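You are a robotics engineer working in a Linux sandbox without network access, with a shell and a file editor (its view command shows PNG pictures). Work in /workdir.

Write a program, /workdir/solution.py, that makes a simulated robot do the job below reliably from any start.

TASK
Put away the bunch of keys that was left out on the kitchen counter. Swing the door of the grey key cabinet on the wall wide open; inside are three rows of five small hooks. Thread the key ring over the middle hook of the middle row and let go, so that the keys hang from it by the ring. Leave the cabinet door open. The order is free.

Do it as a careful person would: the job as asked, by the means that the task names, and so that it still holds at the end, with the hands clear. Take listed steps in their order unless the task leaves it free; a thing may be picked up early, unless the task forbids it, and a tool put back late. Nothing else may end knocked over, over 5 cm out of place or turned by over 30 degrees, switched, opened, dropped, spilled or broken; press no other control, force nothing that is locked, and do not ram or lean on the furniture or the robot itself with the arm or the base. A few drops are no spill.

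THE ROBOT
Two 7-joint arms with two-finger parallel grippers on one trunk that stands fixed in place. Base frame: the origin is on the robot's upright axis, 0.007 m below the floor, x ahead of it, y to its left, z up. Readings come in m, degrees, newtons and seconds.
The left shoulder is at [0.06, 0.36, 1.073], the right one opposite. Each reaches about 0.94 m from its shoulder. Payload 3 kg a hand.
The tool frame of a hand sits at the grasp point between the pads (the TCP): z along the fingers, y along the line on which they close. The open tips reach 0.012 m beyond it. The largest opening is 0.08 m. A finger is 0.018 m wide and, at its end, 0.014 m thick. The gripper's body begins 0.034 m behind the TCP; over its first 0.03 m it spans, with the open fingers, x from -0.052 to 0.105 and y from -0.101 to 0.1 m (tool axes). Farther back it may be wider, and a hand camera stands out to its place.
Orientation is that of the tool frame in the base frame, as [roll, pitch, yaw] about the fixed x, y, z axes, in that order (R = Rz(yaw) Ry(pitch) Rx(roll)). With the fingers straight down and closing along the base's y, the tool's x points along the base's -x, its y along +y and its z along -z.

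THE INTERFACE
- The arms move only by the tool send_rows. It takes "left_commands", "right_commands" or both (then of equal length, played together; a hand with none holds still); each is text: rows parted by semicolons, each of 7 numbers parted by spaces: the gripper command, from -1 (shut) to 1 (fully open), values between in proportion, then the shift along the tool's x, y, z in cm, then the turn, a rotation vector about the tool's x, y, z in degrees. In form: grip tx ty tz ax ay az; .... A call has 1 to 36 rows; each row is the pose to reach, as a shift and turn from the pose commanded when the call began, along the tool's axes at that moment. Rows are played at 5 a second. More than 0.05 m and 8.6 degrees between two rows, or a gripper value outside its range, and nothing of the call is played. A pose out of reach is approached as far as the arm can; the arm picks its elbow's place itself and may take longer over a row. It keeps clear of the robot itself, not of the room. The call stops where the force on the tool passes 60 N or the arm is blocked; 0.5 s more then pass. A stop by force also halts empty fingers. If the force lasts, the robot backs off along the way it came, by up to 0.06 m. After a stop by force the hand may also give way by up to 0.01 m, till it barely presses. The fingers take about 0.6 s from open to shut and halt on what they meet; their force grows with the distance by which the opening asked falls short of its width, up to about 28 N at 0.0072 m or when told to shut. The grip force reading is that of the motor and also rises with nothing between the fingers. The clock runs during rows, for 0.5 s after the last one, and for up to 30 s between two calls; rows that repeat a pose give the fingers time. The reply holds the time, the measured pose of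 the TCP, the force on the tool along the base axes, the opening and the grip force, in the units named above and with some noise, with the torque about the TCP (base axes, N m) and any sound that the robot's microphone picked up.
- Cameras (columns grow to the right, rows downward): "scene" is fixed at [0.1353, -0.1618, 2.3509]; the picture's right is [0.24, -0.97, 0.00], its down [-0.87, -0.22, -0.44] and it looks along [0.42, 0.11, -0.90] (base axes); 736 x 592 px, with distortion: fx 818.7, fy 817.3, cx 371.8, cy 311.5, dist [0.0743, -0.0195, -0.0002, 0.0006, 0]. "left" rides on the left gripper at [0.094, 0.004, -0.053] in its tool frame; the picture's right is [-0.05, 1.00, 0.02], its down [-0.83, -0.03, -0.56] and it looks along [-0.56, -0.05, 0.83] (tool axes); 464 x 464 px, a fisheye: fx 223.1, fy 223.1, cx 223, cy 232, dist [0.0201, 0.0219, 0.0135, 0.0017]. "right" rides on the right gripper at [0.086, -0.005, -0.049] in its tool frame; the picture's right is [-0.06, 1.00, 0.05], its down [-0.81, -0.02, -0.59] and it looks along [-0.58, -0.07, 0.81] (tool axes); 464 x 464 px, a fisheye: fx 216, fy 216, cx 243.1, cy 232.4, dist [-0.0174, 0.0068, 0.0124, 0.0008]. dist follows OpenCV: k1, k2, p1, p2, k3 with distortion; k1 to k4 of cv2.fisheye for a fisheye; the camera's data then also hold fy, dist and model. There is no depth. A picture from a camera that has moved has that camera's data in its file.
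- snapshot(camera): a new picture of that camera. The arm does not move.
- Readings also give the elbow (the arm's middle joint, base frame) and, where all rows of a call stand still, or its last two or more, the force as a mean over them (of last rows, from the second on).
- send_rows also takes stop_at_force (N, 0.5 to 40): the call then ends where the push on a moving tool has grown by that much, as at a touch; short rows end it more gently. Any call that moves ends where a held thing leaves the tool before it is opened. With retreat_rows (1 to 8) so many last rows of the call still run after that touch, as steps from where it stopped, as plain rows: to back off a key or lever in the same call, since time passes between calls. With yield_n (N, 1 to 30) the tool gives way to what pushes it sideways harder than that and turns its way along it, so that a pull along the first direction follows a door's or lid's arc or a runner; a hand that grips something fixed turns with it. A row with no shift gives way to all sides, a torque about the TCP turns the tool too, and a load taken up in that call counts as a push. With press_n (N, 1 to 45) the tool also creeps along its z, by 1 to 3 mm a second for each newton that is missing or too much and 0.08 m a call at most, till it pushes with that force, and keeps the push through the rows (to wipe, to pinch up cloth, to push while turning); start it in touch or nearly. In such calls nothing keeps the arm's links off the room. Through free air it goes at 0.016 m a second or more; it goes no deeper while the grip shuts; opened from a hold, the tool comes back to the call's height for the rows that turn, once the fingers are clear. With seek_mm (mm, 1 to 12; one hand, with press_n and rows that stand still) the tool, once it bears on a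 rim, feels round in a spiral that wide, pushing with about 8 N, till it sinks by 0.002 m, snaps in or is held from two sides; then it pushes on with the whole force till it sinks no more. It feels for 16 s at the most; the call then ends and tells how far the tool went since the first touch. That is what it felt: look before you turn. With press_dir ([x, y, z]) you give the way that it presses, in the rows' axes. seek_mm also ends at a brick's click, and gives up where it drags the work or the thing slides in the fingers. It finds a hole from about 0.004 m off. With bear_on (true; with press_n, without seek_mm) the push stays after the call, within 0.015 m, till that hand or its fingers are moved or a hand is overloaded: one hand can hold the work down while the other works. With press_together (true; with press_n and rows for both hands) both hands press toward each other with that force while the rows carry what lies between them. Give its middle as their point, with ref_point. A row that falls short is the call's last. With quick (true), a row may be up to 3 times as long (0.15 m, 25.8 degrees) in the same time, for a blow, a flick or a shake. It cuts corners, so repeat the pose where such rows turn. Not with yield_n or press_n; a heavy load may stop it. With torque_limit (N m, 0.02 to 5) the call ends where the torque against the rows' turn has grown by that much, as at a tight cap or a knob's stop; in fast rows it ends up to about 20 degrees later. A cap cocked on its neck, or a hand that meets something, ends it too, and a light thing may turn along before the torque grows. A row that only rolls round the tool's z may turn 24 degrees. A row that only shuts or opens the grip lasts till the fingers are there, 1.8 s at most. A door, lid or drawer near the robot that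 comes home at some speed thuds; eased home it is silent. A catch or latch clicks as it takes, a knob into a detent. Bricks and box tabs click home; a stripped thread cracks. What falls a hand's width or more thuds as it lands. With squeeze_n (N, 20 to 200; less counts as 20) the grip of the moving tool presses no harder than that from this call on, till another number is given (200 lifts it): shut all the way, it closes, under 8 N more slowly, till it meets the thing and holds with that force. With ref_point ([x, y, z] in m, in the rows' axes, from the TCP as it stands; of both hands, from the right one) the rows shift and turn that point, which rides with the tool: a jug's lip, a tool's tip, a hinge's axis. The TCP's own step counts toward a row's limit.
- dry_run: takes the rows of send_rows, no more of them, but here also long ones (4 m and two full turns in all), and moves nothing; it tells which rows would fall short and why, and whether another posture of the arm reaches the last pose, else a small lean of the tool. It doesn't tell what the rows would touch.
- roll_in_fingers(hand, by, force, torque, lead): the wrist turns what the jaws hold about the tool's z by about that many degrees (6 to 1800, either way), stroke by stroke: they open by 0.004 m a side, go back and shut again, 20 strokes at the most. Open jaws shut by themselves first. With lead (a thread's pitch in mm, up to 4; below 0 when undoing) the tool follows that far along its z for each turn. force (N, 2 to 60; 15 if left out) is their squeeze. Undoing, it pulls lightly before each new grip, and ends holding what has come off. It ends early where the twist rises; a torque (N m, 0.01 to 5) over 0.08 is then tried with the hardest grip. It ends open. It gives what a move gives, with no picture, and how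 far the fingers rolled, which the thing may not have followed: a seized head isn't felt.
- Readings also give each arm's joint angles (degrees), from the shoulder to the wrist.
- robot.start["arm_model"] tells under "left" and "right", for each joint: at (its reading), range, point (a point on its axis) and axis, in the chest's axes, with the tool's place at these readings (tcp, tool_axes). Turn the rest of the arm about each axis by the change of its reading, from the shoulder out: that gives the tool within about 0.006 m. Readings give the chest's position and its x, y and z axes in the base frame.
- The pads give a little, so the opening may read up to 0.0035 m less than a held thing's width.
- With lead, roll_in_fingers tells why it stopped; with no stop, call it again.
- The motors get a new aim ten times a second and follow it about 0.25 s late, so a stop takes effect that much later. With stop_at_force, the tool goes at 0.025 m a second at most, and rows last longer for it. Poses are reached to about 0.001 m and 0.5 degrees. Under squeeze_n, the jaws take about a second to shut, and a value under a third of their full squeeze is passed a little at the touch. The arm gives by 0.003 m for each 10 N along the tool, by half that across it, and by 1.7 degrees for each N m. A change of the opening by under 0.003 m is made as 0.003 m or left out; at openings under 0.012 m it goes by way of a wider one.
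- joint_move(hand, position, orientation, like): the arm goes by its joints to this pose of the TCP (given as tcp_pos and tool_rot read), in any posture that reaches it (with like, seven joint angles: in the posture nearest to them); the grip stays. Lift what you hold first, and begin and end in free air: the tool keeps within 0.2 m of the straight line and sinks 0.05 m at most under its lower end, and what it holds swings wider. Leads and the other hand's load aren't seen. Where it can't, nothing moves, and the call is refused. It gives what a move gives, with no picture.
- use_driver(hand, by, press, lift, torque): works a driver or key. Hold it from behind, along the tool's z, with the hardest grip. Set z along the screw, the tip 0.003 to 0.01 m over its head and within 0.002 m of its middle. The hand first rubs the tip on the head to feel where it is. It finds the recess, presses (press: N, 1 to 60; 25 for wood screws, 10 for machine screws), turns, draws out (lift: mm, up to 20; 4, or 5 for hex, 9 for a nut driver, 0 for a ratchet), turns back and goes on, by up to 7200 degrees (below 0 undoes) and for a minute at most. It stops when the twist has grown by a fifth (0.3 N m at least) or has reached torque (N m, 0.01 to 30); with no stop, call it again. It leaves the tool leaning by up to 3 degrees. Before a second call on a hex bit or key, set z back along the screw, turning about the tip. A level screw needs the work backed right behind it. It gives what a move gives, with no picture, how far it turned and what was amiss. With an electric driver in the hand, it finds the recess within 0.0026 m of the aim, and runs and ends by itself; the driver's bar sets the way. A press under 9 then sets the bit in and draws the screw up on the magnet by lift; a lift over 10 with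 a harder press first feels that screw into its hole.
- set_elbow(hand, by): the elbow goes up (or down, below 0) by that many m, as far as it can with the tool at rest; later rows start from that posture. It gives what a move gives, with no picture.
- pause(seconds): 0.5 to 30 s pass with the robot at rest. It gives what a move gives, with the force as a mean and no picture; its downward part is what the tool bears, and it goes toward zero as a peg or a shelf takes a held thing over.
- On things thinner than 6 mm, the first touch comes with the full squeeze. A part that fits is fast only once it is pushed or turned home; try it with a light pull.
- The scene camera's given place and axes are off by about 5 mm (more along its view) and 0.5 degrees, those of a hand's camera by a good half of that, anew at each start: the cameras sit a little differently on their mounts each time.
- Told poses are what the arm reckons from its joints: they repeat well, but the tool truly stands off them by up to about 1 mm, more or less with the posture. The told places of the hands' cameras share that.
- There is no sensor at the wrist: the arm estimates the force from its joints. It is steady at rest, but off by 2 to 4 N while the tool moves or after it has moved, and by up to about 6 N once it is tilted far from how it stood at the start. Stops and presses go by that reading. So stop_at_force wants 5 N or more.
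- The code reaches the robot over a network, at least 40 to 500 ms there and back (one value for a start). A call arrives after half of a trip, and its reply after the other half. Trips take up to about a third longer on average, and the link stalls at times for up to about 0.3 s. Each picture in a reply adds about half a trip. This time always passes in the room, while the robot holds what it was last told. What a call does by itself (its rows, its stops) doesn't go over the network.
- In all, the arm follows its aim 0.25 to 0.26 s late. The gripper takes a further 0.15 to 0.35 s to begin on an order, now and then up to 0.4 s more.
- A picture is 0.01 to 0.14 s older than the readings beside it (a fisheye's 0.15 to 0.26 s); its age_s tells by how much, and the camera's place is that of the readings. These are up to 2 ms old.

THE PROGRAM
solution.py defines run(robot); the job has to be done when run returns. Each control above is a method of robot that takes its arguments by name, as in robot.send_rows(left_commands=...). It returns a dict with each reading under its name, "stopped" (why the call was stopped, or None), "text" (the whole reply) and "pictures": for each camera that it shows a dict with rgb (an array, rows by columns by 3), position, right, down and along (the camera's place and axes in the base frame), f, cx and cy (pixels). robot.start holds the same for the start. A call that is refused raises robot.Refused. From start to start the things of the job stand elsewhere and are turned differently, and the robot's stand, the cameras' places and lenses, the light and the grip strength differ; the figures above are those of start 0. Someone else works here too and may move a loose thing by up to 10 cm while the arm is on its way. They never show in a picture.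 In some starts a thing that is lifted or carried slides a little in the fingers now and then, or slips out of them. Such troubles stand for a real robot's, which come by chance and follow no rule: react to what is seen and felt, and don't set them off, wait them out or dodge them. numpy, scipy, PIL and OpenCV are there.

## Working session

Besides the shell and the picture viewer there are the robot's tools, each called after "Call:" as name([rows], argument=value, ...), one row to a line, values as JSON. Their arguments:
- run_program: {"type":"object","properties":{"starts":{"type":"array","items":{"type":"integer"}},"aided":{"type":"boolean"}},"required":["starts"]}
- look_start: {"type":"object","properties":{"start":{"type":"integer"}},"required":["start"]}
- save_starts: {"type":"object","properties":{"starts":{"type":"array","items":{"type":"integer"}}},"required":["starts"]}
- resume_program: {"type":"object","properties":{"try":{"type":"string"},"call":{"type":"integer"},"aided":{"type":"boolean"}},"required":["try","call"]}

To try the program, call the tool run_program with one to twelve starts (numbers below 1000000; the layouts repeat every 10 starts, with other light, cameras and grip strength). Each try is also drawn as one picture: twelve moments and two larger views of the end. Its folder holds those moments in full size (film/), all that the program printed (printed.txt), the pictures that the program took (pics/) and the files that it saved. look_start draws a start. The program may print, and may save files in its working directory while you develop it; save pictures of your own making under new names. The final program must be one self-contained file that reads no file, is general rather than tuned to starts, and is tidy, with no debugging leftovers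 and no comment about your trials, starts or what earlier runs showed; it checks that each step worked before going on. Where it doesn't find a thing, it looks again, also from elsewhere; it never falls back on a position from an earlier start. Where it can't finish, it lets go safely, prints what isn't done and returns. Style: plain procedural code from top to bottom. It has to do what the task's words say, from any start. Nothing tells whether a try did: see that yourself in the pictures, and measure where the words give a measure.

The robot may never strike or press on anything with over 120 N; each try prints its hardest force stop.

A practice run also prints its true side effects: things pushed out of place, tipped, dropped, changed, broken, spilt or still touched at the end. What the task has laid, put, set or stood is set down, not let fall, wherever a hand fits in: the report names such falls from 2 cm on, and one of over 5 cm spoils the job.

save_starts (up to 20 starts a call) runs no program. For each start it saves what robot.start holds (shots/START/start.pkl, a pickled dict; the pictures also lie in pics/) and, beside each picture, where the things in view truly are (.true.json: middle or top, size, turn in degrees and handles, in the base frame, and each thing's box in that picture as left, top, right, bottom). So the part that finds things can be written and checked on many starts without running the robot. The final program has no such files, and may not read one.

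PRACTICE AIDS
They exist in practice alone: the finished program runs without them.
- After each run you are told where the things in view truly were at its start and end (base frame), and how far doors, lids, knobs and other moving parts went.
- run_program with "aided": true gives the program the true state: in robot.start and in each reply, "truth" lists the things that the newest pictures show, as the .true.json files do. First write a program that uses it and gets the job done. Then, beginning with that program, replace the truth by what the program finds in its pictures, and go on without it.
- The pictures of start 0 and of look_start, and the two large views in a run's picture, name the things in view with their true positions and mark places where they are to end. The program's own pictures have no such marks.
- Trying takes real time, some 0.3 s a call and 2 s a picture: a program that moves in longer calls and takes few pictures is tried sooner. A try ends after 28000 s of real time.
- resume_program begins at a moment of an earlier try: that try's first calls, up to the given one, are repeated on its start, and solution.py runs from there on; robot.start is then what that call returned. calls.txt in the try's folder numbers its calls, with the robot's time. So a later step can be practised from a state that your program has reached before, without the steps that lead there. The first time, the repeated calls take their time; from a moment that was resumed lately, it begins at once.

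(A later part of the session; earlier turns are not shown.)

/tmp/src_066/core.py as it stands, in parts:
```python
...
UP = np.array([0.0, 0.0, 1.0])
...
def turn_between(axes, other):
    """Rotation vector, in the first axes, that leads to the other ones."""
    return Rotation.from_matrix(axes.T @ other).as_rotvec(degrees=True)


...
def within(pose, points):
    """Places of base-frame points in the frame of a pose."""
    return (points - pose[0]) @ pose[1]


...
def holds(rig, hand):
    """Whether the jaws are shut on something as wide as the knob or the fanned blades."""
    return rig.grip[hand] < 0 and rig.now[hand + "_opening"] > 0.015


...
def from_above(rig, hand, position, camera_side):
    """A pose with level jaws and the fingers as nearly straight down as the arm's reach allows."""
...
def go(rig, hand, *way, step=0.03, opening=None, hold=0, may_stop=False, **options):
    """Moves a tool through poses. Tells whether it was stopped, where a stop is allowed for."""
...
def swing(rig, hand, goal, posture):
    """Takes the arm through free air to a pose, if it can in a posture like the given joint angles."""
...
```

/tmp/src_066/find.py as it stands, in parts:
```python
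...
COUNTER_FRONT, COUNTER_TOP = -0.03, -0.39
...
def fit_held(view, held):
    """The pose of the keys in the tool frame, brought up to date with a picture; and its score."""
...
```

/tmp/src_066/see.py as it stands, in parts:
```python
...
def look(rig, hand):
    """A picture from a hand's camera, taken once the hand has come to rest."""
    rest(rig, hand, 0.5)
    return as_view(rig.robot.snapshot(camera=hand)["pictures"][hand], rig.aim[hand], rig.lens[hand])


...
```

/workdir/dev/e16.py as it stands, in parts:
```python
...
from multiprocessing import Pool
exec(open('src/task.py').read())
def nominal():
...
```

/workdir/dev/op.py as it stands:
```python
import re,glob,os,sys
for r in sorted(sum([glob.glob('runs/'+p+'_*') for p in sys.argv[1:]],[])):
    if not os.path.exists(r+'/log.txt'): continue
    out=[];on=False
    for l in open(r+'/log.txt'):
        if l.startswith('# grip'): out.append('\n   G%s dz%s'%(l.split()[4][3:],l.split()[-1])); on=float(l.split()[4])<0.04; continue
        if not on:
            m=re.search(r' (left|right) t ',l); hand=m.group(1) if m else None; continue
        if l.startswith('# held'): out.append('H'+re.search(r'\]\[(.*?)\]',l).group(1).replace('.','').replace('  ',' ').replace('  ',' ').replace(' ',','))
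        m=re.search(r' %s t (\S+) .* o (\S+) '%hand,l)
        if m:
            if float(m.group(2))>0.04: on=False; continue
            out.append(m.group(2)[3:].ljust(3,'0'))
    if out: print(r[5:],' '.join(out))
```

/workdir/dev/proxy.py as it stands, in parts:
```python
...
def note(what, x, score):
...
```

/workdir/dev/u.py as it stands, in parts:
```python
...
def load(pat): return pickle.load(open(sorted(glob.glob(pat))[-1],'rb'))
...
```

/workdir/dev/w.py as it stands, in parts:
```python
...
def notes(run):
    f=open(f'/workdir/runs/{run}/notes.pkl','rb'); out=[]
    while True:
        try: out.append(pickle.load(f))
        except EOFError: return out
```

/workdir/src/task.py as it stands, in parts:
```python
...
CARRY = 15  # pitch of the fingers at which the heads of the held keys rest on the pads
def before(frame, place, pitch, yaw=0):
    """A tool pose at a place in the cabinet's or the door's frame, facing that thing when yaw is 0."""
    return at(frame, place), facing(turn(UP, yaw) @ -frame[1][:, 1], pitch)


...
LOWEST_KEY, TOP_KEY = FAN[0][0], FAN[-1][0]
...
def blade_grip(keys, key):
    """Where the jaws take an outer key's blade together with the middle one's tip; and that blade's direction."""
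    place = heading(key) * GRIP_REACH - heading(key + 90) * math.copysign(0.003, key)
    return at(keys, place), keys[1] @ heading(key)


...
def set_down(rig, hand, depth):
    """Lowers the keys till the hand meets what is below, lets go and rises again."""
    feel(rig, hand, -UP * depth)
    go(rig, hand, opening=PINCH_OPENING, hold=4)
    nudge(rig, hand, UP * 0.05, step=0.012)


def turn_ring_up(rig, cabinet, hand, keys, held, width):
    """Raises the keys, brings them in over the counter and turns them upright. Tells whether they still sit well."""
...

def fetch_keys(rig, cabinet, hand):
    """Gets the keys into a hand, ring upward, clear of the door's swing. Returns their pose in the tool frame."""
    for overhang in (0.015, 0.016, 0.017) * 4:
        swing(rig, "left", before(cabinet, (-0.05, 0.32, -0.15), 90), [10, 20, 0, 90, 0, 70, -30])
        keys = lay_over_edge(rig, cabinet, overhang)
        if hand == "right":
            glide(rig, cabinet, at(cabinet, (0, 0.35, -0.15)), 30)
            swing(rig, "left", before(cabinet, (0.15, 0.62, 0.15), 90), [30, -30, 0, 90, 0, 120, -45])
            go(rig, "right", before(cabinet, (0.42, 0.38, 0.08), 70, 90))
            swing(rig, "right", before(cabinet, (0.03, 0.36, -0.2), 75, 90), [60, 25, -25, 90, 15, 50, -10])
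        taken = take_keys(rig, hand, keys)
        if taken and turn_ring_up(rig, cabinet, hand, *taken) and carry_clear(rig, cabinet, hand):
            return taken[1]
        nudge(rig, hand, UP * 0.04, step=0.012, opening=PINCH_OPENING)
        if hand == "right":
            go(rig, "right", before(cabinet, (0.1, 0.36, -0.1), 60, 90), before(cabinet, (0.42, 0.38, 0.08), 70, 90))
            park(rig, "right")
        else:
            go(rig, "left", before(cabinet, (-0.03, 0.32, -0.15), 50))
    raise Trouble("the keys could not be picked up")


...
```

```bash
cd /workdir && cut -c1-240 runs/070_start219/log.txt | tail -32; echo; cut -c1-300 runs/070_start217/log.txt | grep -n -A12 "^# grip"
```

```text
46 send_rows fetch_keys/lay_over_edge/measure_keys/glide left t 77.1 p [0.7775, 0.0714, 1.0128] F [0.0, -1.2, 1.1] o 0.0471 0.1 q [23, 50, -3, 52, 3, 79, 21]  
48 snap 9 fetch_keys/lay_over_edge/measure_keys
49 send_rows fetch_keys/lay_over_edge/measure_keys/glide left t 80.9 p [0.7764, 0.0704, 1.0134] F [-0.4, -1.9, 1.2] o 0.0471 0.1 q [19, 49, 6, 53, -4, 78, -36]  
51 snap 10 fetch_keys/lay_over_edge/measure_keys
# keys 0.69 [-0.5,-1.2,-0.5] 0
# plaque 0.65 [-1.6,-1.0,-1.0] -0
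# ledge 0.65 [-82.6,170.8,-363.1]
# over 0.00 0.0166 3.59
52 send_rows fetch_keys/glide left t 87.3 p [0.61, 0.1547, 1.1559] F [0.5, -0.8, 0.2] o 0.0471 0.1 q [19, 4, 2, 101, 0, 75, 1]  
53 joint_move fetch_keys left t 89.9 p [0.3218, 0.2626, 1.456] F [-0.2, -0.6, 0.1] o 0.0471 0.2 q [20, -30, 0, 88, 0, 122, -29]  
54 send_rows fetch_keys right t 92.5 p [0.2703, -0.0946, 1.3876] F [0.4, -2.1, -0.2] o 0.0801 0.1 q [17, -47, 18, 115, 16, 90, -6]  
55 joint_move fetch_keys right t 95.3 p [0.5815, 0.142, 1.106] F [-1.8, -1.0, 0.8] o 0.0801 0.0 q [64, 24, -24, 87, 11, 56, -2]  
56 send_rows fetch_keys/take_keys right t 97.7 p [0.8056, 0.0895, 1.0149] F [-1.5, -0.1, 1.3] o 0.0471 0.0 q [41, 59, -20, 46, 19, 52, -2]  
58 snap 11 fetch_keys/take_keys/look_again
# keys 0.66 [-0.1,0.2,1.9] 1
59 send_rows fetch_keys/take_keys right t 100.4 p [0.7714, 0.0715, 0.9738] F [-0.5, -1.0, -0.3] o 0.0471 0.1 q [40, 60, -20, 43, 17, 67, -1]  
61 snap 12 fetch_keys/take_keys/look_again
# keys 0.44 [0.0,0.2,1.9] 1
62 send_rows fetch_keys/take_keys right t 103.1 p [0.7705, 0.0702, 0.9686] F [-0.9, -0.4, 0.6] o 0.0471 0.0 q [40, 60, -20, 44, 18, 67, -1]  
63 send_rows fetch_keys/take_keys/feel right t 106.3 p [0.7701, 0.0703, 0.9486] F [-0.7, 1.1, 0.5] o 0.0471 0.1 q [40, 61, -19, 46, 18, 64, -2]  
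64 send_rows fetch_keys/take_keys right t 108.7 p [0.77, 0.0704, 0.9487] F [-0.6, 1.1, 0.6] o 0.0356 32.8 q [40, 61, -19, 46, 18, 64, -2]  
# grip 0.00 o 0.0356 dz 2.8
65 send_rows fetch_keys/take_keys right t 109.7 p [0.7696, 0.0702, 0.9531] F [-0.1, 0.5, -1.1] o 0.0356 32.7 q [40, 60, -19, 46, 18, 65, -2]  
66 send_rows fetch_keys/take_keys right t 111.2 p [0.7454, 0.057, 0.9565] F [-1.1, 0.5, -2.8] o 0.0356 33.2 q [40, 60, -19, 44, 17, 75, -1]  
67 send_rows fetch_keys/take_keys right t 113.6 p [0.7458, 0.0583, 0.9474] F [-1.2, 0.4, 1.5] o 0.0356 32.7 q [40, 60, -18, 46, 17, 73, -2]  
68 send_rows fetch_keys/take_keys right t 114.8 p [0.7455, 0.0573, 0.9564] F [-1.8, -1.0, -2.5] o 0.0356 32.9 q [40, 60, -18, 45, 16, 75, -1]  
69 send_rows fetch_keys/turn_ring_up right t 117.8 p [0.8032, 0.0874, 0.9875] F [-1.4, -0.1, -0.5] o 0.0354 32.9 q [39, 63, -18, 41, 17, 57, -1]  
70 send_rows fetch_keys/turn_ring_up right t 120.2 p [0.8033, 0.0875, 1.0763] F [-0.1, -0.6, -1.0] o 0.0354 32.7 q [24, 47, 18, 77, 33, -13, -43]  
72 snap 13 fetch_keys/turn_ring_up
# held 0.59 [-26.6,2.2,4.6][-178.    6.  -31.] o 0.0354 err [-0.9,-0.5,-0.5]
73 send_rows fetch_keys/carry_clear right t 124.0 p [0.6553, 0.0999, 1.227] F [0.4, -0.7, -0.4] o 0.0345 32.6 q [27, 19, 22, 104, 42, -23, -43]  
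74 joint_move fetch_keys/carry_clear right t 126.0 p [0.555, 0.1414, 1.3425] F [-2.3, -0.6, 2.1] o 0.0 24.2 q [39, 3, 10, 109, 22, -8, -22] stopped (right hand): the held thing left the tool; the commanded pose is now the measured one heard

84:# grip 0.00 o 0.0353 dz 2.7
85-74 send_rows fetch_keys/take_keys left t 164.1 p [0.7264, 0.0438, 0.9508] F [0.3, -0.7, -0.7] o 0.0353 28.2 q [27, 41, -2, 76, 2, 63, 78]  
86-75 send_rows fetch_keys/turn_ring_up left t 167.2 p [0.7479, 0.0726, 0.9854] F [-0.1, 0.1, -1.6] o 0.0353 29.0 q [24, 41, -2, 70, 2, 69, 75]  
87-76 send_rows fetch_keys/turn_ring_up left t 171.8 p [0.748, 0.0725, 1.0407] F [0.2, 1.5, -0.8] o 0.0 19.8 q [-19, 34, 45, 113, -4, -10, -24] stopped in row 18 (left hand): the held thing left the tool; the commanded pose is now the measured one heard: thud
88-79 snap 15 fetch_keys/turn_ring_up
89-80 send_rows fetch_keys left t 178.4 p [0.7484, 0.0721, 1.0806] F [-1.2, 1.5, -1.4] o 0.0475 0.0 q [-22, 30, 48, 112, -4, -6, -22]  
90-81 send_rows fetch_keys left t 180.9 p [0.5874, 0.1682, 1.1556] F [0.4, 0.0, -0.3] o 0.0475 0.2 q [-104, 27, 124, 137, -12, 22, -19]  
91-82 joint_move fetch_keys left t 185.7 p [0.6009, 0.183, 1.1571] F [1.3, 0.2, -1.4] o 0.0475 0.0 q [-7, 1, 26, 105, 0, 74, -26]  
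92-83 send_rows fetch_keys/lay_over_edge/find_keys/glide left t 187.2 p [0.6018, 0.1828, 1.1558] F [1.5, 0.4, -0.3] o 0.0475 0.0 q [-7, 2, 26, 104, -1, 75, -26]  
93-85 snap 16 fetch_keys/lay_over_edge/find_keys
94-# keys 0.20 [40.8,118.0,942.7] 137
95-86 send_rows fetch_keys/lay_over_edge/find_keys/glide left t 193.0 p [0.6794, 0.1201, 1.0778] F [-0.8, 0.8, 0.7] o 0.0475 0.0 q [1, 22, 24, 90, -10, 70, 13]  
96-88 snap 17 fetch_keys/lay_over_edge/find_keys
```

```bash
cd /workdir && python dev/op.py 043 058 066 065 064 063 062 061 060 059
```

```text
061_start100 
   G354 dz2.2 354 354 353 353 353 353 H-180,0,-31 353 353 353 353 353 353 353 353 H-179,0,-30 353 353 353
061_start104 
   G356 dz2.6 356 356 356 H-178,-0,-29 356 356 356 356 356 356 356 354 H180,0,-30 354 354 354
061_start109 
   G355 dz6.5 355 355 355 355 355 352 H180,0,-26 352 352 348 344 340 340 340 137
064_start100 
   G355 dz2.6 355 355 354 354 354 354 H-179,0,-31 354 354 354 354 354 354 354 354 H-179,-0,-30 354 354 354
064_start104 
   G356 dz2.8 356 356 356 H180,-0,-31 356 356 356 356 356 356 356 356 H-180,0,-30 356 354 354
064_start107 
   G355 dz2.8 355 355 352 H-178,1,-29 352 352 352 352 352 352 352 352 H-178,1,-29 352 352 352
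064_start109 
   G355 dz3.2 355 355 355 355 355 348 H-175,4,-32 348 348 344
064_start119 
   G357 dz2.8 357 357 355 355 355 355 H-179,0,-31 355 355 355 355 355 355 355 355 H-178,1,-30 355 355 355
064_start37 
   G352 dz2.7 352 352 352 H180,0,-30 352 352 352 352 352 352 352 352 H180,1,-30 352 352 352
065_start109 
   G355 dz2.1 355 355 355 355 041 
   G355 dz2.3 355 270 000 000 000 
   G355 dz2.2 355 355 355 H-179,-0,-31 355 355 355 355 355 355 355 355 H180,0,-30 355 355 355
065_start110 
   G353 dz2.4 353 356 353 353 000 
   G356 dz2.9 356 356 353 353 353 347 H-174,2,-29 347 347 347 
   G353 dz1.9 353 353 353 353 000 
   G356 dz2.4 356 356 353 353 353 356 H-179,10,-28 353 353 353 350 350 350 350 350 H178,11,-28 350 350 350
065_start120 
   G357 dz2.5 357 357 357 357 357 357 H-178,0,-32 357 357 357 357 357 357 357 357 H-179,1,-30 357 357 357
065_start129 
   G359 dz2.5 359 359 357 357 357 357 H-177,0,-30 357 357 357 357 357 357 357 357 H-178,1,-30 357 357 357
065_start139 
   G352 dz1.8 352 352 352 352 352 352 H-177,1,-29 352 352 352 352 352 352 352 352 H-178,1,-28 352 352 352
065_start149 
   G356 dz2.3 356 356 354 354 354 354 H-178,1,-31 354 354 354 354 354 354 354 354 H-178,2,-28 354 354 354
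```

```bash
cd /workdir && python - <<'E'
import pickle,glob
for f in sorted(glob.glob('runs/070_start217/snap01[3-7]*')):
    d=pickle.load(open(f,'rb')); t=d['truth']; t=t['things'] if isinstance(t,dict) else t
    print(f.split('/')[-1], d['read']['time'], [(x['name'][:8],x['centre'],x.get('tilt')) for x in t if 'bunch' in x['name'] or 'plaque' in x['name']])
E
ls runs/070_start217/pics | tail -22; cat dev/xs.py; cat dev/x3.py
```

```text
snap013_look_again.pkl 149.2 [('bunch of', [0.739, 0.065, 0.943], 0), ('blank pi', [0.765, 0.079, 0.935], 0), ('blank pi', [0.765, 0.077, 0.927], 0), ('blank pi', [0.765, 0.078, 0.919], 0)]
snap014_look_again.pkl 153.5 [('bunch of', [0.739, 0.065, 0.943], 0), ('blank pi', [0.765, 0.079, 0.935], 0), ('blank pi', [0.765, 0.077, 0.927], 0), ('blank pi', [0.765, 0.078, 0.919], 0)]
snap015_turn_ring_up.pkl 175.8 [('bunch of', [0.862, -0.017, 0.009], 0), ('blank pi', [0.766, 0.079, 0.935], 0), ('blank pi', [0.765, 0.077, 0.927], 0), ('blank pi', [0.765, 0.078, 0.919], 0)]
snap016_find_keys.pkl 188.7 [('bunch of', [0.862, -0.017, 0.009], 0), ('blank pi', [0.766, 0.079, 0.935], 0), ('blank pi', [0.765, 0.077, 0.927], 0), ('blank pi', [0.765, 0.078, 0.919], 0)]
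snap017_find_keys.pkl 194.5 [('bunch of', [0.862, -0.017, 0.009], 0), ('blank pi', [0.766, 0.079, 0.935], 0), ('blank pi', [0.765, 0.077, 0.927], 0), ('blank pi', [0.765, 0.078, 0.919], 0)]
081_left.json
081_left.png
084_left.json
084_left.png
088_left.json
088_left.png
091_left.json
091_left.png
102_left.json
102_left.png
110_left.json
110_left.png
113_left.json
113_left.png
117_left.json
117_left.png
120_left.json
120_left.png
124_left.json
124_left.png
127_left.json
127_left.png


def show(rig, hand, tag):
    P = _P[0]; rig.now.update(P.pause(seconds=0.5)); P.snapshot(camera=hand); T = tool(rig, hand); k = P.thing('bunch')[0]
    print(tag, '%.1fs' % rig.now['time'], 'o', rig.now[hand + '_opening'], rig.now[hand + '_grip_force'], (within(T, np.array(k['centre'])) * 1000).round(1), 'tilt', k.get('tilt'), 'pitch %.0f' % math.degrees(math.asin(-T[1][2, 2])), '' if any('bunch' in s for s in P.seen) else 'UNSEEN')
def rig_for(robot, **grip):
    rig = SimpleNamespace(robot=robot, now=dict(robot.start), aim={}, grip={'left': 1, 'right': 1, **grip}, lens={h: np.zeros(3) for h in HANDS}, shoulder={'left': np.array([0.06, 0.36, 1.073]), 'right': np.array([0.06, -0.36, 1.073])})
    for h in HANDS: rig.aim[h] = tool(rig, h)
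    return rig
def quick(rig, hand, tag=''):
    P = _P[0]; P.snapshot(camera=hand); rig.now.update(P.last); T = tool(rig, hand); k = P.thing('bunch')[0]
    print(tag, '%.1fs' % rig.now['time'], 'o', rig.now[hand + '_opening'], (within(T, np.array(k['centre'])) * 1000).round(1), k.get('tilt'))

_turn_ring_up = turn_ring_up
_done = []
MODE = "drop"
def turn_ring_up(rig, cabinet, hand, keys, held):
    if _done:
        ok = _turn_ring_up(rig, cabinet, hand, keys, held)
        if ok: raise SystemExit_()
        return ok
    _done.append(1)
    rng = np.random.default_rng(int(rig.robot.start['pictures']['left']['f'] * 10 + rig.robot.start['pictures']['left']['cx'] * 1000))
    place, blade = blade_grip(keys, LOWEST_KEY)
    spot = within(cabinet, place - blade * 0.035)
    yaws = (15, 0) if hand == "left" else (83, 83)
    way = [from_above(rig, hand, at(cabinet, spot + UP * 0.02), blade),
           before(cabinet, spot + UP * 0.04, 60, yaws[0]), before(cabinet, spot + UP * 0.13, CARRY, yaws[1])]
    go(rig, hand, from_above(rig, hand, place + UP * 0.016, blade), way[0], step=0.01, may_stop=True)
    if MODE == "drop":
        st = in_steps(way[0], way[1:], 0.03); k = rng.integers(len(st) - 5, len(st) - 1)
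        go(rig, hand, *st[:k], may_stop=True)
        print('drop at', within(cabinet, rig.aim[hand][0]) - spot, 'pitch', round(math.degrees(math.asin(-rig.aim[hand][1][2, 2]))))
        go(rig, hand, opening=0.075, hold=10)
    else:
        d = np.array([rng.uniform(-0.12, -0.08) - spot[0], rng.uniform(0.09, 0.12) * (1 if spot[1] < 0.22 or rng.random() < .5 else -1), 0]); a = rng.uniform(-60, 30)
        side = turn(UP, a) @ blade
        go(rig, hand, from_above(rig, hand, at(cabinet, spot + d + UP * 0.02), side))
        set_down(rig, hand, 0.04); print('placed', d, a)
    peek(rig, 'after', hand)
    print('call', _P[0].k)
    return False
class SystemExit_(Exception): pass
_run0 = run
def run(robot):
    try: _run0(robot)
    except SystemExit_: print('RECOVERED')
    _P[0].snapshot(camera='right')
```

View /workdir/runs/070_start217/film.png

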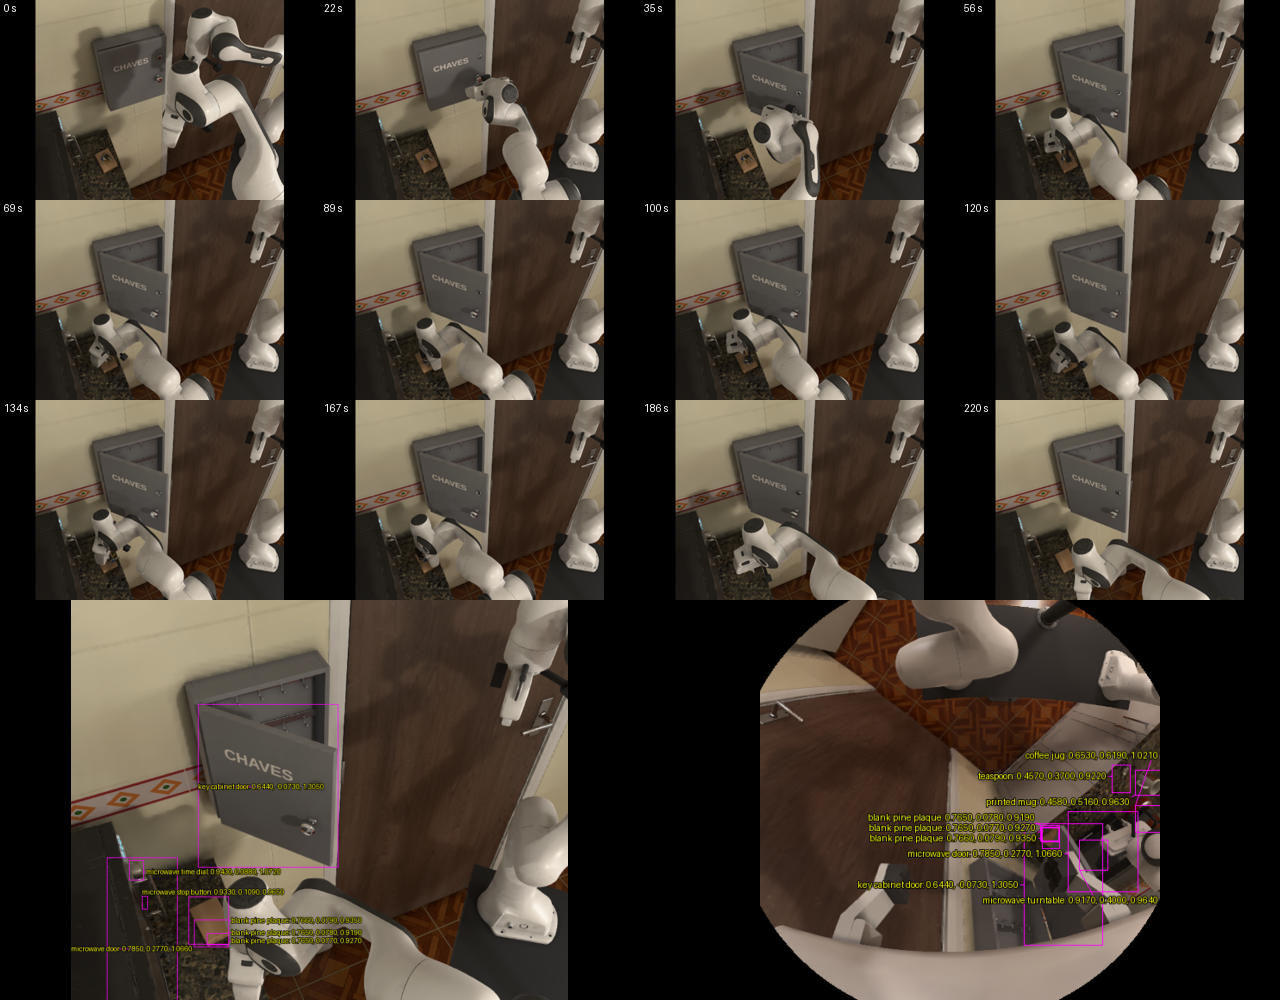

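```bash
cd /workdir && cat dev/x2.py; sed -n 72,78p runs/070_start217/calls.txt | cut -c1-200
```

```text
UU=[-0.7772,-0.6293,0]
def true_cabinet(robot, u):
    r = robot.snapshot(camera='scene'); d = _P[0].thing('cabinet door')
    return np.array(d[0]['pivot']), wall_axes(np.array(u))
def jm(rig, hand, goal, posture):
    angles = Rotation.from_matrix(goal[1]).as_euler("xyz", degrees=True)
    kw = {'like': list(posture)} if posture is not None else {}
    try: rig.now.update(rig.robot.r.joint_move(hand=hand, position=goal[0].tolist(), orientation=angles.tolist(), **kw))
    except rig.robot.Refused as e:
        return False
    rig.aim[hand] = tool(rig, hand)
    return np.round(rig.now[hand + '_joint angles']).astype(int).tolist()
def st(rig, cabinet):
    T = tool(rig, 'right')
    print(within(cabinet, T[0]), 'pitch %.0f' % math.degrees(math.asin(-T[1][2, 2])), np.round(rig.now['right_joint angles']), rig.now['right_wrist_force'], rig.now['time'], rig.now.get('stopped'))
def run(robot):
    rig = rig_for(robot, right=-1)
    cabinet = true_cabinet(robot, UU); st(rig, cabinet)
    x, y, _ = within(cabinet, rig.aim['right'][0]); blade = unit(rig.aim['right'][1][:, 0] * (1, 1, 0))
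    top = from_above(rig, 'right', rig.aim['right'][0] + UP * 0.022, blade)
    halfway = before(cabinet, (x, y, COUNTER_TOP + 0.075), 60, 83)
    for pitch in (22, 15, 22):
        go(rig, 'right', top, step=0.008); st(rig, cabinet)
        upright = before(cabinet, (x, y, COUNTER_TOP + 0.16), pitch, 83)
        if go(rig, 'right', halfway, upright, may_stop=True): print('STOP')
        st(rig, cabinet)
        go(rig, 'right', halfway, top, stop_at_force=15)
72 159.8 s send_rows
73 162.6 s send_rows
74 164.1 s send_rows
75 167.2 s send_rows
76 171.8 s send_rows
77 174.3 s pause
78 175.8 s pause
```

```bash
cd /workdir && python - <<'E'
import pickle,numpy as np
f=open('runs/070_start217/notes.pkl','rb')
try:
    while True:
        n,w,x,s=pickle.load(f)
        if w in('door','grip'): print(n,w,x[0].round(4),x[1][:,0].round(4))
        if w=='ledge': print(n,w,x)
        if w=='plaque': print(n,w,x[0].round(4),x[1][:,0].round(4))
except EOFError: pass
E
grep -h "true_cabinet\|UU" dev/*.py | head; python - <<'E'
import pickle
d=pickle.load(open('/workdir/runs/070_start217/start.pkl','rb'))
t=d['truth']; t=t['things'] if isinstance(t,dict) else t
for x in t: print(x['name'],x.get('centre'),x.get('yaw'),x.get('size'),x.get('pivot'))
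E
```

```text
1 door [ 0.7937 -0.0737  1.3076] [-0.7008 -0.7134  0.    ]
2 door [ 0.7955 -0.0759  1.307 ] [-0.6936 -0.7203  0.    ]
3 door [ 0.7956 -0.0761  1.3067] [-0.6942 -0.7197  0.    ]
6 plaque [0.7652 0.0784 0.9397] [-0.8053  0.5929  0.    ]
6 ledge [-0.05228849  0.12444566 -0.3634903 ]
9 plaque [0.7651 0.0805 0.9401] [ 0.793  -0.6092  0.    ]
9 ledge [-0.05359544  0.12672839 -0.36304062]
12 plaque [0.7655 0.0793 0.9395] [ 0.7963 -0.6049  0.    ]
12 ledge [-0.05310248  0.12537441 -0.3636806 ]
14 grip [0.7392 0.0652 0.9434] [-0.1229 -0.9924  0.    ]
UU=[-0.7772,-0.6293,0]
def true_cabinet(robot, u):
    cabinet = true_cabinet(robot, UU); st(rig, cabinet)
key cabinet door [0.695, -0.189, 1.305] None None [0.794, -0.076, 1.305]
bunch of keys [0.767, 0.076, 0.943] 134.0 [0.07, 0.064, 0.007] None
```

```bash
cd /workdir && for r in runs/0[3-7]*; do [ -f $r/log.txt ] && echo "$(basename $r) $(grep -m1 '^# ledge' $r/log.txt | cut -d' ' -f4) $(grep -m1 turn_ring_up $r/log.txt | cut -d' ' -f4)"; done | awk 'NF==3' | awk '{split($1,a,"start"); print a[2]%10, $0}' | sort | awk '{printf "%s %s %s %s\n",$1,$2,$3,$4}' | head -90; python - <<'E'
import pickle,glob
for f in glob.glob('/workdir/runs/070_start217/snap002*'):
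    d=pickle.load(open(f,'rb')); t=d['truth']; t=t['things'] if isinstance(t,dict) else t
    for x in t: print(x)
E
```

```text
0 056_start70 [-68.5,245.3,-361.9] right
0 061_start100 [-66.9,245.4,-362.6] right
0 064_start100 [-65.9,246.4,-362.4] right
0 065_start110 [-69.0,245.7,-362.7] right
0 065_start120 [-67.2,244.9,-358.7] right
1 055_start71 [-66.3,313.9,-363.2] left
1 057_start81 [-67.3,312.7,-363.6] left
1 070_start211 [-67.7,312.1,-362.3] left
2 053_start62 [-68.6,250.1,-363.7] left
2 055_start72 [-68.4,252.7,-363.3] left
3 056_start73 [-72.6,309.6,-362.6] left
4 056_start74 [-81.8,258.8,-361.7] right
4 057_start84 [-81.4,273.9,-362.7] right
4 061_start104 [-77.4,277.1,-359.5] right
4 064_start104 [-80.1,254.4,-359.8] right
4 070_start204 [-78.7,263.2,-359.5] right
4 070_start214 [-74.2,278.2,-363.5] right
5 053_start65 [-79.7,273.2,-362.9] left
5 055_start75 [-82.2,271.3,-362.5] left
6 053_start66 [-86.7,280.1,-363.0] left
6 054_start66 [-31.7,399.5,-388.1] left
6 056_start76 [-85.5,279.1,-362.7] left
7 055_start77 [-53.0,125.9,-362.6] left
7 064_start107 [-51.3,125.3,-363.2] left
7 064_start37 [-51.5,126.4,-362.3] left
7 070_start217 [-52.3,124.4,-363.5] left
8 055_start78 [-67.8,136.5,-364.6] left
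8 070_start218 [-67.1,138.7,-363.3] left
9 061_start109 [-79.8,167.8,-362.7] right
9 064_start109 [-79.5,168.8,-362.0] right
9 064_start119 [-75.8,166.6,-363.8] right
9 065_start109 [-79.8,167.8,-362.6] right
9 065_start129 [-75.3,169.4,-364.8] right
9 065_start139 [-75.6,170.7,-362.5] right
9 065_start149 [-76.8,169.3,-361.5] right
9 070_start219 [-80.4,169.9,-363.4] right
{'name': 'key cabinet door', 'centre': [0.695, -0.189, 1.305], 'handles': [[0.601, -0.241, 1.269]], 'moves': 'turns', 'axis': [0.0, 0.0, -1.0], 'pivot': [0.794, -0.076, 1.305], 'now': 0.0, 'shut_open': [0.0, 105.0]}
{'name': 'bunch of keys', 'centre': [0.767, 0.076, 0.943], 'size': [0.07, 0.064, 0.007], 'yaw': 134.0, 'tilt': 0, 'foot_top_z': [0.939, 0.946]}
```

```bash
cd /workdir && python - <<'E'
import pickle,glob,numpy as np,re
done={}
for r in sorted(glob.glob('runs/0[5-7]*')):
    s=int(r.split('start')[1])
    if done.get(s%10,0)>=2: continue
    door=None;mw={}
    for f in sorted(glob.glob(r+'/snap*pkl')):
        d=pickle.load(open(f,'rb')); t=d['truth']
        if not t: break
        t=t['things'] if isinstance(t,dict) else t
        for x in t:
            if 'cabinet door' in x['name'] and door is None: door=x
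            if 'microwave' in x['name']: mw[x['name']]=x
    if not door or not mw: continue
    done[s%10]=done.get(s%10,0)+1
    p=np.array(door['pivot']); a=np.array(door['centre'])-p; a[2]=0; a/=np.linalg.norm(a)
    th=np.radians(door['now']); a=np.array([[np.cos(th),-np.sin(th),0],[np.sin(th),np.cos(th),0],[0,0,1]])@a
    R=np.c_[a,np.cross(a,[0,0,1]),[0,0,1]]
    print(s%10,s,{k[10:]:(((np.array(v['centre'])-p)@R*1000).round().astype(int).tolist(),[((np.array(h)-p)@R*1000).round().astype(int).tolist() for h in v.get('handles',[])] if 'door' in k else '') for k,v in mw.items() if 'turnt' not in k})
E
```

```text
2 62 {'door': ([-259, 239, -239], [[-199, 82, -239]]), 'stop button': ([-231, 18, -341], ''), 'start button': ([-228, -26, -341], ''), 'time dial': ([-220, -4, -233], '')}
2 62 {'door': ([-258, 240, -239], [[-198, 83, -239]]), 'time dial': ([-220, -3, -233], ''), 'stop button': ([-231, 19, -341], ''), 'start button': ([-229, -25, -341], '')}
5 65 {'door': ([-260, 238, -238], [[-199, 82, -238]]), 'time dial': ([-221, -4, -233], ''), 'stop button': ([-231, 17, -340], ''), 'start button': ([-229, -27, -340], '')}
6 66 {'door': ([-260, 240, -239], [[-199, 82, -239]]), 'time dial': ([-221, -4, -234], ''), 'stop button': ([-230, 17, -341], ''), 'start button': ([-229, -26, -341], '')}
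6 66 {'door': ([-259, 240, -239], [[-198, 82, -239]]), 'time dial': ([-221, -4, -234], ''), 'stop button': ([-230, 18, -341], ''), 'start button': ([-229, -26, -341], '')}
1 71 {'door': ([-259, 240, -240], [[-198, 83, -240]]), 'time dial': ([-221, -4, -234], ''), 'stop button': ([-231, 18, -341], ''), 'start button': ([-228, -25, -341], '')}
5 75 {'door': ([-260, 238, -238], [[-199, 82, -238]]), 'time dial': ([-221, -4, -233], ''), 'stop button': ([-231, 17, -340], ''), 'start button': ([-229, -27, -340], '')}
7 77 {'door': ([-260, 239, -239], [[-198, 82, -239]]), 'time dial': ([-221, -5, -233], ''), 'stop button': ([-231, 17, -340], ''), 'start button': ([-229, -27, -340], '')}
8 78 {'door': ([-259, 239, -240], [[-199, 83, -240]]), 'time dial': ([-221, -3, -234], ''), 'stop button': ([-231, 19, -341], ''), 'start button': ([-229, -25, -341], '')}
0 70 {'door': ([-259, 240, -239], [[-199, 83, -239]]), 'time dial': ([-221, -3, -233], ''), 'stop button': ([-232, 19, -341], ''), 'start button': ([-229, -25, -341], '')}
3 73 {'door': ([-260, 238, -239], [[-199, 81, -239]]), 'time dial': ([-221, -4, -233], ''), 'stop button': ([-231, 16, -341], ''), 'start button': ([-228, -27, -341], '')}
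4 74 {'door': ([-259, 241, -239], [[-199, 83, -239]]), 'time dial': ([-220, -3, -233], ''), 'stop button': ([-231, 18, -340], ''), 'start button': ([-229, -25, -340], '')}
1 81 {'door': ([-259, 240, -240], [[-198, 83, -240]]), 'time dial': ([-221, -4, -234], ''), 'stop button': ([-231, 18, -341], ''), 'start button': ([-228, -25, -341], '')}
4 84 {'door': ([-259, 241, -239], [[-199, 83, -239]]), 'time dial': ([-220, -3, -233], ''), 'stop button': ([-231, 18, -340], ''), 'start button': ([-229, -25, -340], '')}
0 100 {'door': ([-259, 240, -239], [[-199, 83, -239]]), 'time dial': ([-221, -3, -233], ''), 'stop button': ([-232, 19, -341], ''), 'start button': ([-229, -25, -341], '')}
9 109 {'door': ([-258, 242, -239], [[-198, 85, -239]]), 'time dial': ([-221, -1, -233], ''), 'stop button': ([-231, 21, -341], ''), 'start button': ([-229, -23, -341], '')}
9 109 {'door': ([-258, 242, -239], [[-198, 85, -239]]), 'time dial': ([-221, -1, -233], ''), 'stop button': ([-231, 21, -341], '')}
7 107 {'door': ([-260, 239, -239], [[-199, 83, -239]]), 'time dial': ([-222, -4, -233], ''), 'stop button': ([-231, 17, -340], ''), 'start button': ([-229, -26, -340], '')}
8 218 {'door': ([-259, 239, -240], [[-199, 83, -240]]), 'time dial': ([-221, -3, -234], ''), 'stop button': ([-231, 19, -341], ''), 'start button': ([-229, -25, -341], '')}
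```

```bash
cd /workdir && cp -r src /tmp/src_070 && python - <<'E'
p='src/task.py'; s=open(p).read()
a=s.index('def turn_ring_up'); b=s.index('def fetch_keys')
s=s[:a]+'''def sits_well(rig, hand, held, width):
    """Whether the keys are seen and felt to sit in the jaws as they were gripped."""
    seen, score = fit_held(look(rig, hand), held)
    note('held', seen, score)
    twist = np.linalg.norm(turn_between(held[1], seen[1]))
    return score > 0.28 and twist < 5 and rig.now[hand + "_opening"] > width - 0.00045


def raise_keys(rig, cabinet, hand, keys, held, width):
    """Brings the keys in over the counter, turns them upright and raises them. Tells whether they still sit well.

    Keys that have shifted in the jaws are set down again.
    """
    place, blade = blade_grip(keys, LOWEST_KEY)
    level = [from_above(rig, hand, place + UP * rise - blade * inward, blade)
             for rise, inward in ((0.016, 0), (0.02, 0.035), (0.042, 0.035))]
    spot = np.array([COUNTER_FRONT - 0.075, within(cabinet, level[-1][0])[1], COUNTER_TOP])
    if hand == "left":
        way = (spot + UP * 0.075, 60, 15), (spot + UP * 0.16, CARRY, 0), ((-0.04, 0.29, 0.11), CARRY, 0)
    else:
        way = (spot + UP * 0.075, 60, 83), (spot + UP * 0.16, 22, 83), ((0, 0.28, -0.08), CARRY, 83)
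    halfway, upright, raised = (before(cabinet, *pose) for pose in way)
    go(rig, hand, *level, step=0.008, may_stop=True)
    way_back = [level[-1]]
    for stage in ([halfway, upright], [raised]):
        if holds(rig, hand):
            go(rig, hand, *stage, may_stop=True)
        way_back = stage[::-1] + way_back
        if not sits_well(rig, hand, held, width):
            break
    else:
        return True
    if holds(rig, hand):
        go(rig, hand, *way_back[1:], may_stop=True)
    if holds(rig, hand):
        set_down(rig, hand, 0.06)
    return False


def carry_clear(rig, cabinet, hand):
    """Takes the raised keys out of the door's swing. Tells whether they are still held."""
    if hand == "right":  # by the joints, as the wrist straightens on this way and could wind itself up
        swing(rig, hand, before(cabinet, (0.3, 0.36, 0.16), CARRY, 90), [30, -45, 15, 135, 25, 20, -15])
        go(rig, hand, before(cabinet, (0.46, 0.2, 0.15), CARRY, 45), before(cabinet, (0.65, 0.06, 0.12), CARRY))
    elif abs(rig.now["left_joint angles"][4]) > 100:
        swing(rig, hand, before(cabinet, (0.05, 0.3, 0.13), CARRY), [10, -30, 0, 110, 60, 25, -60])
    return holds(rig, hand)


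'''+s[b:]
s=s.replace('turn_ring_up(rig, cabinet, hand, *taken)','raise_keys(rig, cabinet, hand, *taken)')
open(p,'w').write(s)
E
dev/mk; grep -n "def look" -A14 src/see.py
```

```text
1019 solution.py
28:def look(rig, hand):
29-    """A picture from a hand's camera, taken once the hand has come to rest."""
30-    rest(rig, hand, 0.5)
31-    return as_view(rig.robot.snapshot(camera=hand)["pictures"][hand], rig.aim[hand], rig.lens[hand])
32-
33-
34-def pixels(view, points):
35-    local = within(view.pose, points)
36-    radius = np.hypot(local[..., 0], local[..., 1]) + 1e-9
37-    angle = np.minimum(np.arctan2(radius, local[..., 2]), 1.5)
38-    scale = angle * np.polyval(view.bend, angle ** 2) / radius
39-    return view.centre + view.focal * local[..., :2] * scale[..., None]
40-
41-
42-def rays(view, places):
```

Call:
run_program(starts=[62,109,110,217,219,218,107,120], aided=true)

```text
start 62: the program ran to its end; ended at 334 s after 158 calls; force stops 0; side effects: none; picture: runs/071_start62/film.png
truly, at the start (base frame, m): key cabinet door middle [0.714, -0.059, 1.301], turned to 14.3 degrees (shut 0.0, open 105.0); bunch of keys middle [0.737, 0.274, 0.938], turned -38.0 degrees
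truly, at the end (base frame, m): key cabinet door middle [0.746, 0.147, 1.301], turned to 102.5 degrees (shut 0.0, open 105.0); bunch of keys middle [0.776, -0.122, 1.278], turned 158.0 degrees; middle third key hook top [0.775, -0.119, 1.31], turned -133.0 degrees
truly, parts that move: key cabinet door turns from 0 (shut) to 105 (open) degrees: 14.3 at the start, 14.3 to 102.5 on the way, 102.5 at the end; microwave door turns from 0 (shut) to 100 (open) degrees: 0 at the start, 0 to 0 on the way, 0 at the end; microwave time dial turns from 0 (shut) to 330 (open) degrees: -0 at the start, -0 to -0 on the way, -0 at the end; microwave stop button slides from 0 (shut) to 2 (open) mm: -0 at the start, -0 to -0 on the way, -0 at the end; coffee machine switch turns from -7 (shut) to 7 (open) degrees: -7 at the start, -7 to -7 on the way, -7 at the end; microwave start button slides from 0 (shut) to 2 (open) mm: -0 at the start, -0 to -0 on the way, -0 at the end; microwave turntable turns from 0 (shut) to 90 (open) degrees: 0 at the start, 0 to 0 on the way, 0 at the end; right counter cupboard door turns from 0 (shut) to 94 (open) degrees: 0 at the start, 0 to 0 on the way, 0 at the end
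cpu 28

start 109: the program ran to its end; ended at 211 s after 122 calls; force stops 0; side effects: none; picture: runs/071_start109/film.png
truly, at the start (base frame, m): key cabinet door middle [0.706, -0.167, 1.307], turned to 20.4 degrees (shut 0.0, open 105.0); bunch of keys middle [0.818, 0.086, 0.945], turned 118.0 degrees
truly, at the end (base frame, m): key cabinet door middle [0.765, 0.02, 1.307], turned to 102.2 degrees (shut 0.0, open 105.0); bunch of keys middle [0.769, -0.249, 1.284], turned 91.0 degrees; middle third key hook top [0.768, -0.247, 1.316], turned -139.0 degrees
truly, parts that move: key cabinet door turns from 0 (shut) to 105 (open) degrees: 20.4 at the start, 20.4 to 102.2 on the way, 102.2 at the end; microwave door turns from 0 (shut) to 100 (open) degrees: 0 at the start, 0 to 0 on the way, 0 at the end; microwave time dial turns from 0 (shut) to 330 (open) degrees: -0 at the start, -0 to -0 on the way, -0 at the end; microwave stop button slides from 0 (shut) to 2 (open) mm: -0 at the start, -0 to -0 on the way, -0 at the end; coffee machine switch turns from -7 (shut) to 7 (open) degrees: -7 at the start, -7 to -7 on the way, -7 at the end; microwave start button slides from 0 (shut) to 2 (open) mm: -0 at the start, -0 to -0 on the way, -0 at the end; microwave turntable turns from 0 (shut) to 90 (open) degrees: 0 at the start, 0 to 0 on the way, 0 at the end; right counter cupboard door turns from 0 (shut) to 94 (open) degrees: 0 at the start, 0 to 0 on the way, 0 at the end
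REFUSED fetch_keys/carry_clear joint_move it found no way there; nothing moved
cpu 20

start 110: the program ran to its end; ended at 258 s after 122 calls; force stops 0; side effects: none; picture: runs/071_start110/film.png
truly, at the start (base frame, m): key cabinet door middle [0.709, -0.146, 1.307], turned to 18.2 degrees (shut 0.0, open 105.0); bunch of keys middle [0.748, 0.167, 0.945], turned 134.0 degrees; middle third key hook top [0.772, -0.218, 1.316], turned -136.0 degrees
truly, at the end (base frame, m): key cabinet door middle [0.756, 0.048, 1.307], turned to 102.0 degrees (shut 0.0, open 105.0); bunch of keys middle [0.773, -0.219, 1.284], turned 91.0 degrees; middle third key hook top [0.772, -0.218, 1.316], turned -136.0 degrees
truly, parts that move: key cabinet door turns from 0 (shut) to 105 (open) degrees: 18.2 at the start, 18.2 to 102 on the way, 102 at the end; microwave door turns from 0 (shut) to 100 (open) degrees: 0 at the start, 0 to 0 on the way, 0 at the end; microwave time dial turns from 0 (shut) to 330 (open) degrees: -0 at the start, -0 to -0 on the way, -0 at the end; microwave stop button slides from 0 (shut) to 2 (open) mm: -0 at the start, -0 to -0 on the way, -0 at the end; coffee machine switch turns from -7 (shut) to 7 (open) degrees: -7 at the start, -7 to -7 on the way, -7 at the end; microwave start button slides from 0 (shut) to 2 (open) mm: -0 at the start, -0 to -0 on the way, -0 at the end; microwave turntable turns from 0 (shut) to 90 (open) degrees: 0 at the start, 0 to 0 on the way, 0 at the end; right counter cupboard door turns from 0 (shut) to 94 (open) degrees: 0 at the start, 0 to 0 on the way, 0 at the end
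REFUSED fetch_keys/carry_clear joint_move it found no way there; nothing moved
cpu 19

start 217: the program ran to its end; ended at 283 s after 127 calls; force stops 0; side effects: none; picture: runs/071_start217/film.png
truly, at the start (base frame, m): key cabinet door middle [0.695, -0.189, 1.305], turned to 0.0 degrees (shut 0.0, open 105.0); bunch of keys middle [0.767, 0.076, 0.943], turned 134.0 degrees
truly, at the end (base frame, m): key cabinet door middle [0.706, 0.045, 1.305], turned to 102.6 degrees (shut 0.0, open 105.0); bunch of keys middle [0.732, -0.223, 1.283], turned 95.0 degrees; middle third key hook top [0.73, -0.222, 1.314], turned -134.0 degrees
truly, parts that move: key cabinet door turns from 0 (shut) to 105 (open) degrees: 0 at the start, 0 to 102.6 on the way, 102.6 at the end; microwave door turns from 0 (shut) to 100 (open) degrees: 0 at the start, 0 to 0 on the way, 0 at the end; microwave time dial turns from 0 (shut) to 330 (open) degrees: -0 at the start, -0 to -0 on the way, -0 at the end; microwave stop button slides from 0 (shut) to 2 (open) mm: -0 at the start, -0 to -0 on the way, -0 at the end; coffee machine switch turns from -7 (shut) to 7 (open) degrees: -7 at the start, -7 to -7 on the way, -7 at the end; microwave start button slides from 0 (shut) to 2 (open) mm: -0 at the start, -0 to -0 on the way, -0 at the end; microwave turntable turns from 0 (shut) to 90 (open) degrees: 0 at the start, 0 to 0 on the way, 0 at the end; right counter cupboard door turns from 0 (shut) to 94 (open) degrees: 0 at the start, 0 to 0 on the way, 0 at the end
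cpu 24

start 219: the program ran to its end; ended at 212 s after 122 calls; force stops 0; side effects: none; picture: runs/071_start219/film.png
truly, at the start (base frame, m): key cabinet door middle [0.706, -0.167, 1.307], turned to 20.4 degrees (shut 0.0, open 105.0); bunch of keys middle [0.818, 0.086, 0.945], turned 118.0 degrees; middle third key hook top [0.768, -0.247, 1.316], turned -139.0 degrees
truly, at the end (base frame, m): key cabinet door middle [0.765, 0.02, 1.307], turned to 102.1 degrees (shut 0.0, open 105.0); bunch of keys middle [0.768, -0.249, 1.284], turned 114.0 degrees; middle third key hook top [0.768, -0.247, 1.316], turned -139.0 degrees
truly, parts that move: key cabinet door turns from 0 (shut) to 105 (open) degrees: 20.4 at the start, 20.4 to 102.1 on the way, 102.1 at the end; microwave door turns from 0 (shut) to 100 (open) degrees: 0 at the start, 0 to 0 on the way, 0 at the end; microwave time dial turns from 0 (shut) to 330 (open) degrees: -0 at the start, -0 to -0 on the way, -0 at the end; microwave stop button slides from 0 (shut) to 2 (open) mm: -0 at the start, -0 to -0 on the way, -0 at the end; coffee machine switch turns from -7 (shut) to 7 (open) degrees: -7 at the start, -7 to -7 on the way, -7 at the end; microwave start button slides from 0 (shut) to 2 (open) mm: -0 at the start, -0 to -0 on the way, -0 at the end; microwave turntable turns from 0 (shut) to 90 (open) degrees: 0 at the start, 0 to 0 on the way, 0 at the end; right counter cupboard door turns from 0 (shut) to 94 (open) degrees: 0 at the start, 0 to 0 on the way, 0 at the end
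REFUSED fetch_keys/carry_clear joint_move it found no way there; nothing moved
cpu 20

start 218: the program ran to its end; ended at 177 s after 109 calls; force stops 0; side effects: none; picture: runs/071_start218/film.png
truly, at the start (base frame, m): key cabinet door middle [0.627, 0.384, 1.307], turned to 18.4 degrees (shut 0.0, open 105.0); bunch of keys middle [0.534, 0.64, 0.945], turned -174.0 degrees
truly, at the end (base frame, m): key cabinet door middle [0.526, 0.557, 1.307], turned to 102.0 degrees (shut 0.0, open 105.0); bunch of keys middle [0.724, 0.375, 1.285], turned -176.0 degrees; middle third key hook top [0.722, 0.376, 1.316], turned -92.0 degrees
truly, parts that move: key cabinet door turns from 0 (shut) to 105 (open) degrees: 18.4 at the start, 18.4 to 102 on the way, 102 at the end; microwave door turns from 0 (shut) to 100 (open) degrees: 0 at the start, 0 to 0 on the way, 0 at the end; microwave time dial turns from 0 (shut) to 330 (open) degrees: -0 at the start, -0 to -0 on the way, -0 at the end; microwave stop button slides from 0 (shut) to 2 (open) mm: -0 at the start, -0 to -0 on the way, -0 at the end; microwave start button slides from 0 (shut) to 2 (open) mm: -0 at the start, -0 to -0 on the way, -0 at the end; coffee machine switch turns from -7 (shut) to 7 (open) degrees: -7 at the start, -7 to -7 on the way, -7 at the end; microwave turntable turns from 0 (shut) to 90 (open) degrees: 0 at the start, 0 to 0 on the way, 0 at the end; right counter cupboard door turns from 0 (shut) to 94 (open) degrees: 0 at the start, 0 to 0 on the way, 0 at the end
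cpu 20

start 107: the program ran to its end; ended at 354 s after 172 calls; force stops 0; side effects: none; picture: runs/071_start107/film.png
truly, at the start (base frame, m): key cabinet door middle [0.695, -0.189, 1.305], turned to 0.0 degrees (shut 0.0, open 105.0); bunch of keys middle [0.767, 0.076, 0.943], turned 134.0 degrees
truly, at the end (base frame, m): key cabinet door middle [0.707, 0.046, 1.305], turned to 103.1 degrees (shut 0.0, open 105.0); bunch of keys middle [0.732, -0.223, 1.283], turned 98.0 degrees; middle third key hook top [0.73, -0.222, 1.314], turned -134.0 degrees
truly, parts that move: key cabinet door turns from 0 (shut) to 105 (open) degrees: 0 at the start, 0 to 103.1 on the way, 103.1 at the end; microwave door turns from 0 (shut) to 100 (open) degrees: 0 at the start, 0 to 0 on the way, 0 at the end; microwave time dial turns from 0 (shut) to 330 (open) degrees: -0 at the start, -0 to -0 on the way, -0 at the end; microwave stop button slides from 0 (shut) to 2 (open) mm: -0 at the start, -0 to -0 on the way, -0 at the end; coffee machine switch turns from -7 (shut) to 7 (open) degrees: -7 at the start, -7 to -7 on the way, -7 at the end; microwave start button slides from 0 (shut) to 2 (open) mm: -0 at the start, -0 to -0 on the way, -0 at the end; microwave turntable turns from 0 (shut) to 90 (open) degrees: 0 at the start, 0 to 0 on the way, 0 at the end; right counter cupboard door turns from 0 (shut) to 94 (open) degrees: 0 at the start, 0 to 0 on the way, 0 at the end
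cpu 32

start 120: the program ran to its end; ended at 232 s after 122 calls; force stops 0; side effects: none; picture: runs/071_start120/film.png
truly, at the start (base frame, m): key cabinet door middle [0.709, -0.146, 1.307], turned to 18.2 degrees (shut 0.0, open 105.0); bunch of keys middle [0.748, 0.167, 0.945], turned 134.0 degrees
truly, at the end (base frame, m): key cabinet door middle [0.758, 0.05, 1.307], turned to 102.8 degrees (shut 0.0, open 105.0); bunch of keys middle [0.773, -0.22, 1.284], turned 124.0 degrees; middle third key hook top [0.772, -0.218, 1.316], turned -136.0 degrees
truly, parts that move: key cabinet door turns from 0 (shut) to 105 (open) degrees: 18.2 at the start, 18.2 to 102.8 on the way, 102.8 at the end; microwave door turns from 0 (shut) to 100 (open) degrees: 0 at the start, 0 to 0 on the way, 0 at the end; microwave time dial turns from 0 (shut) to 330 (open) degrees: -0 at the start, -0 to -0 on the way, -0 at the end; microwave stop button slides from 0 (shut) to 2 (open) mm: -0 at the start, -0 to -0 on the way, -0 at the end; coffee machine switch turns from -7 (shut) to 7 (open) degrees: -7 at the start, -7 to -7 on the way, -7 at the end; microwave start button slides from 0 (shut) to 2 (open) mm: -0 at the start, -0 to -0 on the way, -0 at the end; microwave turntable turns from 0 (shut) to 90 (open) degrees: 0 at the start, 0 to 0 on the way, 0 at the end; right counter cupboard door turns from 0 (shut) to 94 (open) degrees: 0 at the start, 0 to 0 on the way, 0 at the end
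REFUSED fetch_keys/carry_clear joint_move it found no way there; nothing moved
cpu 20
```

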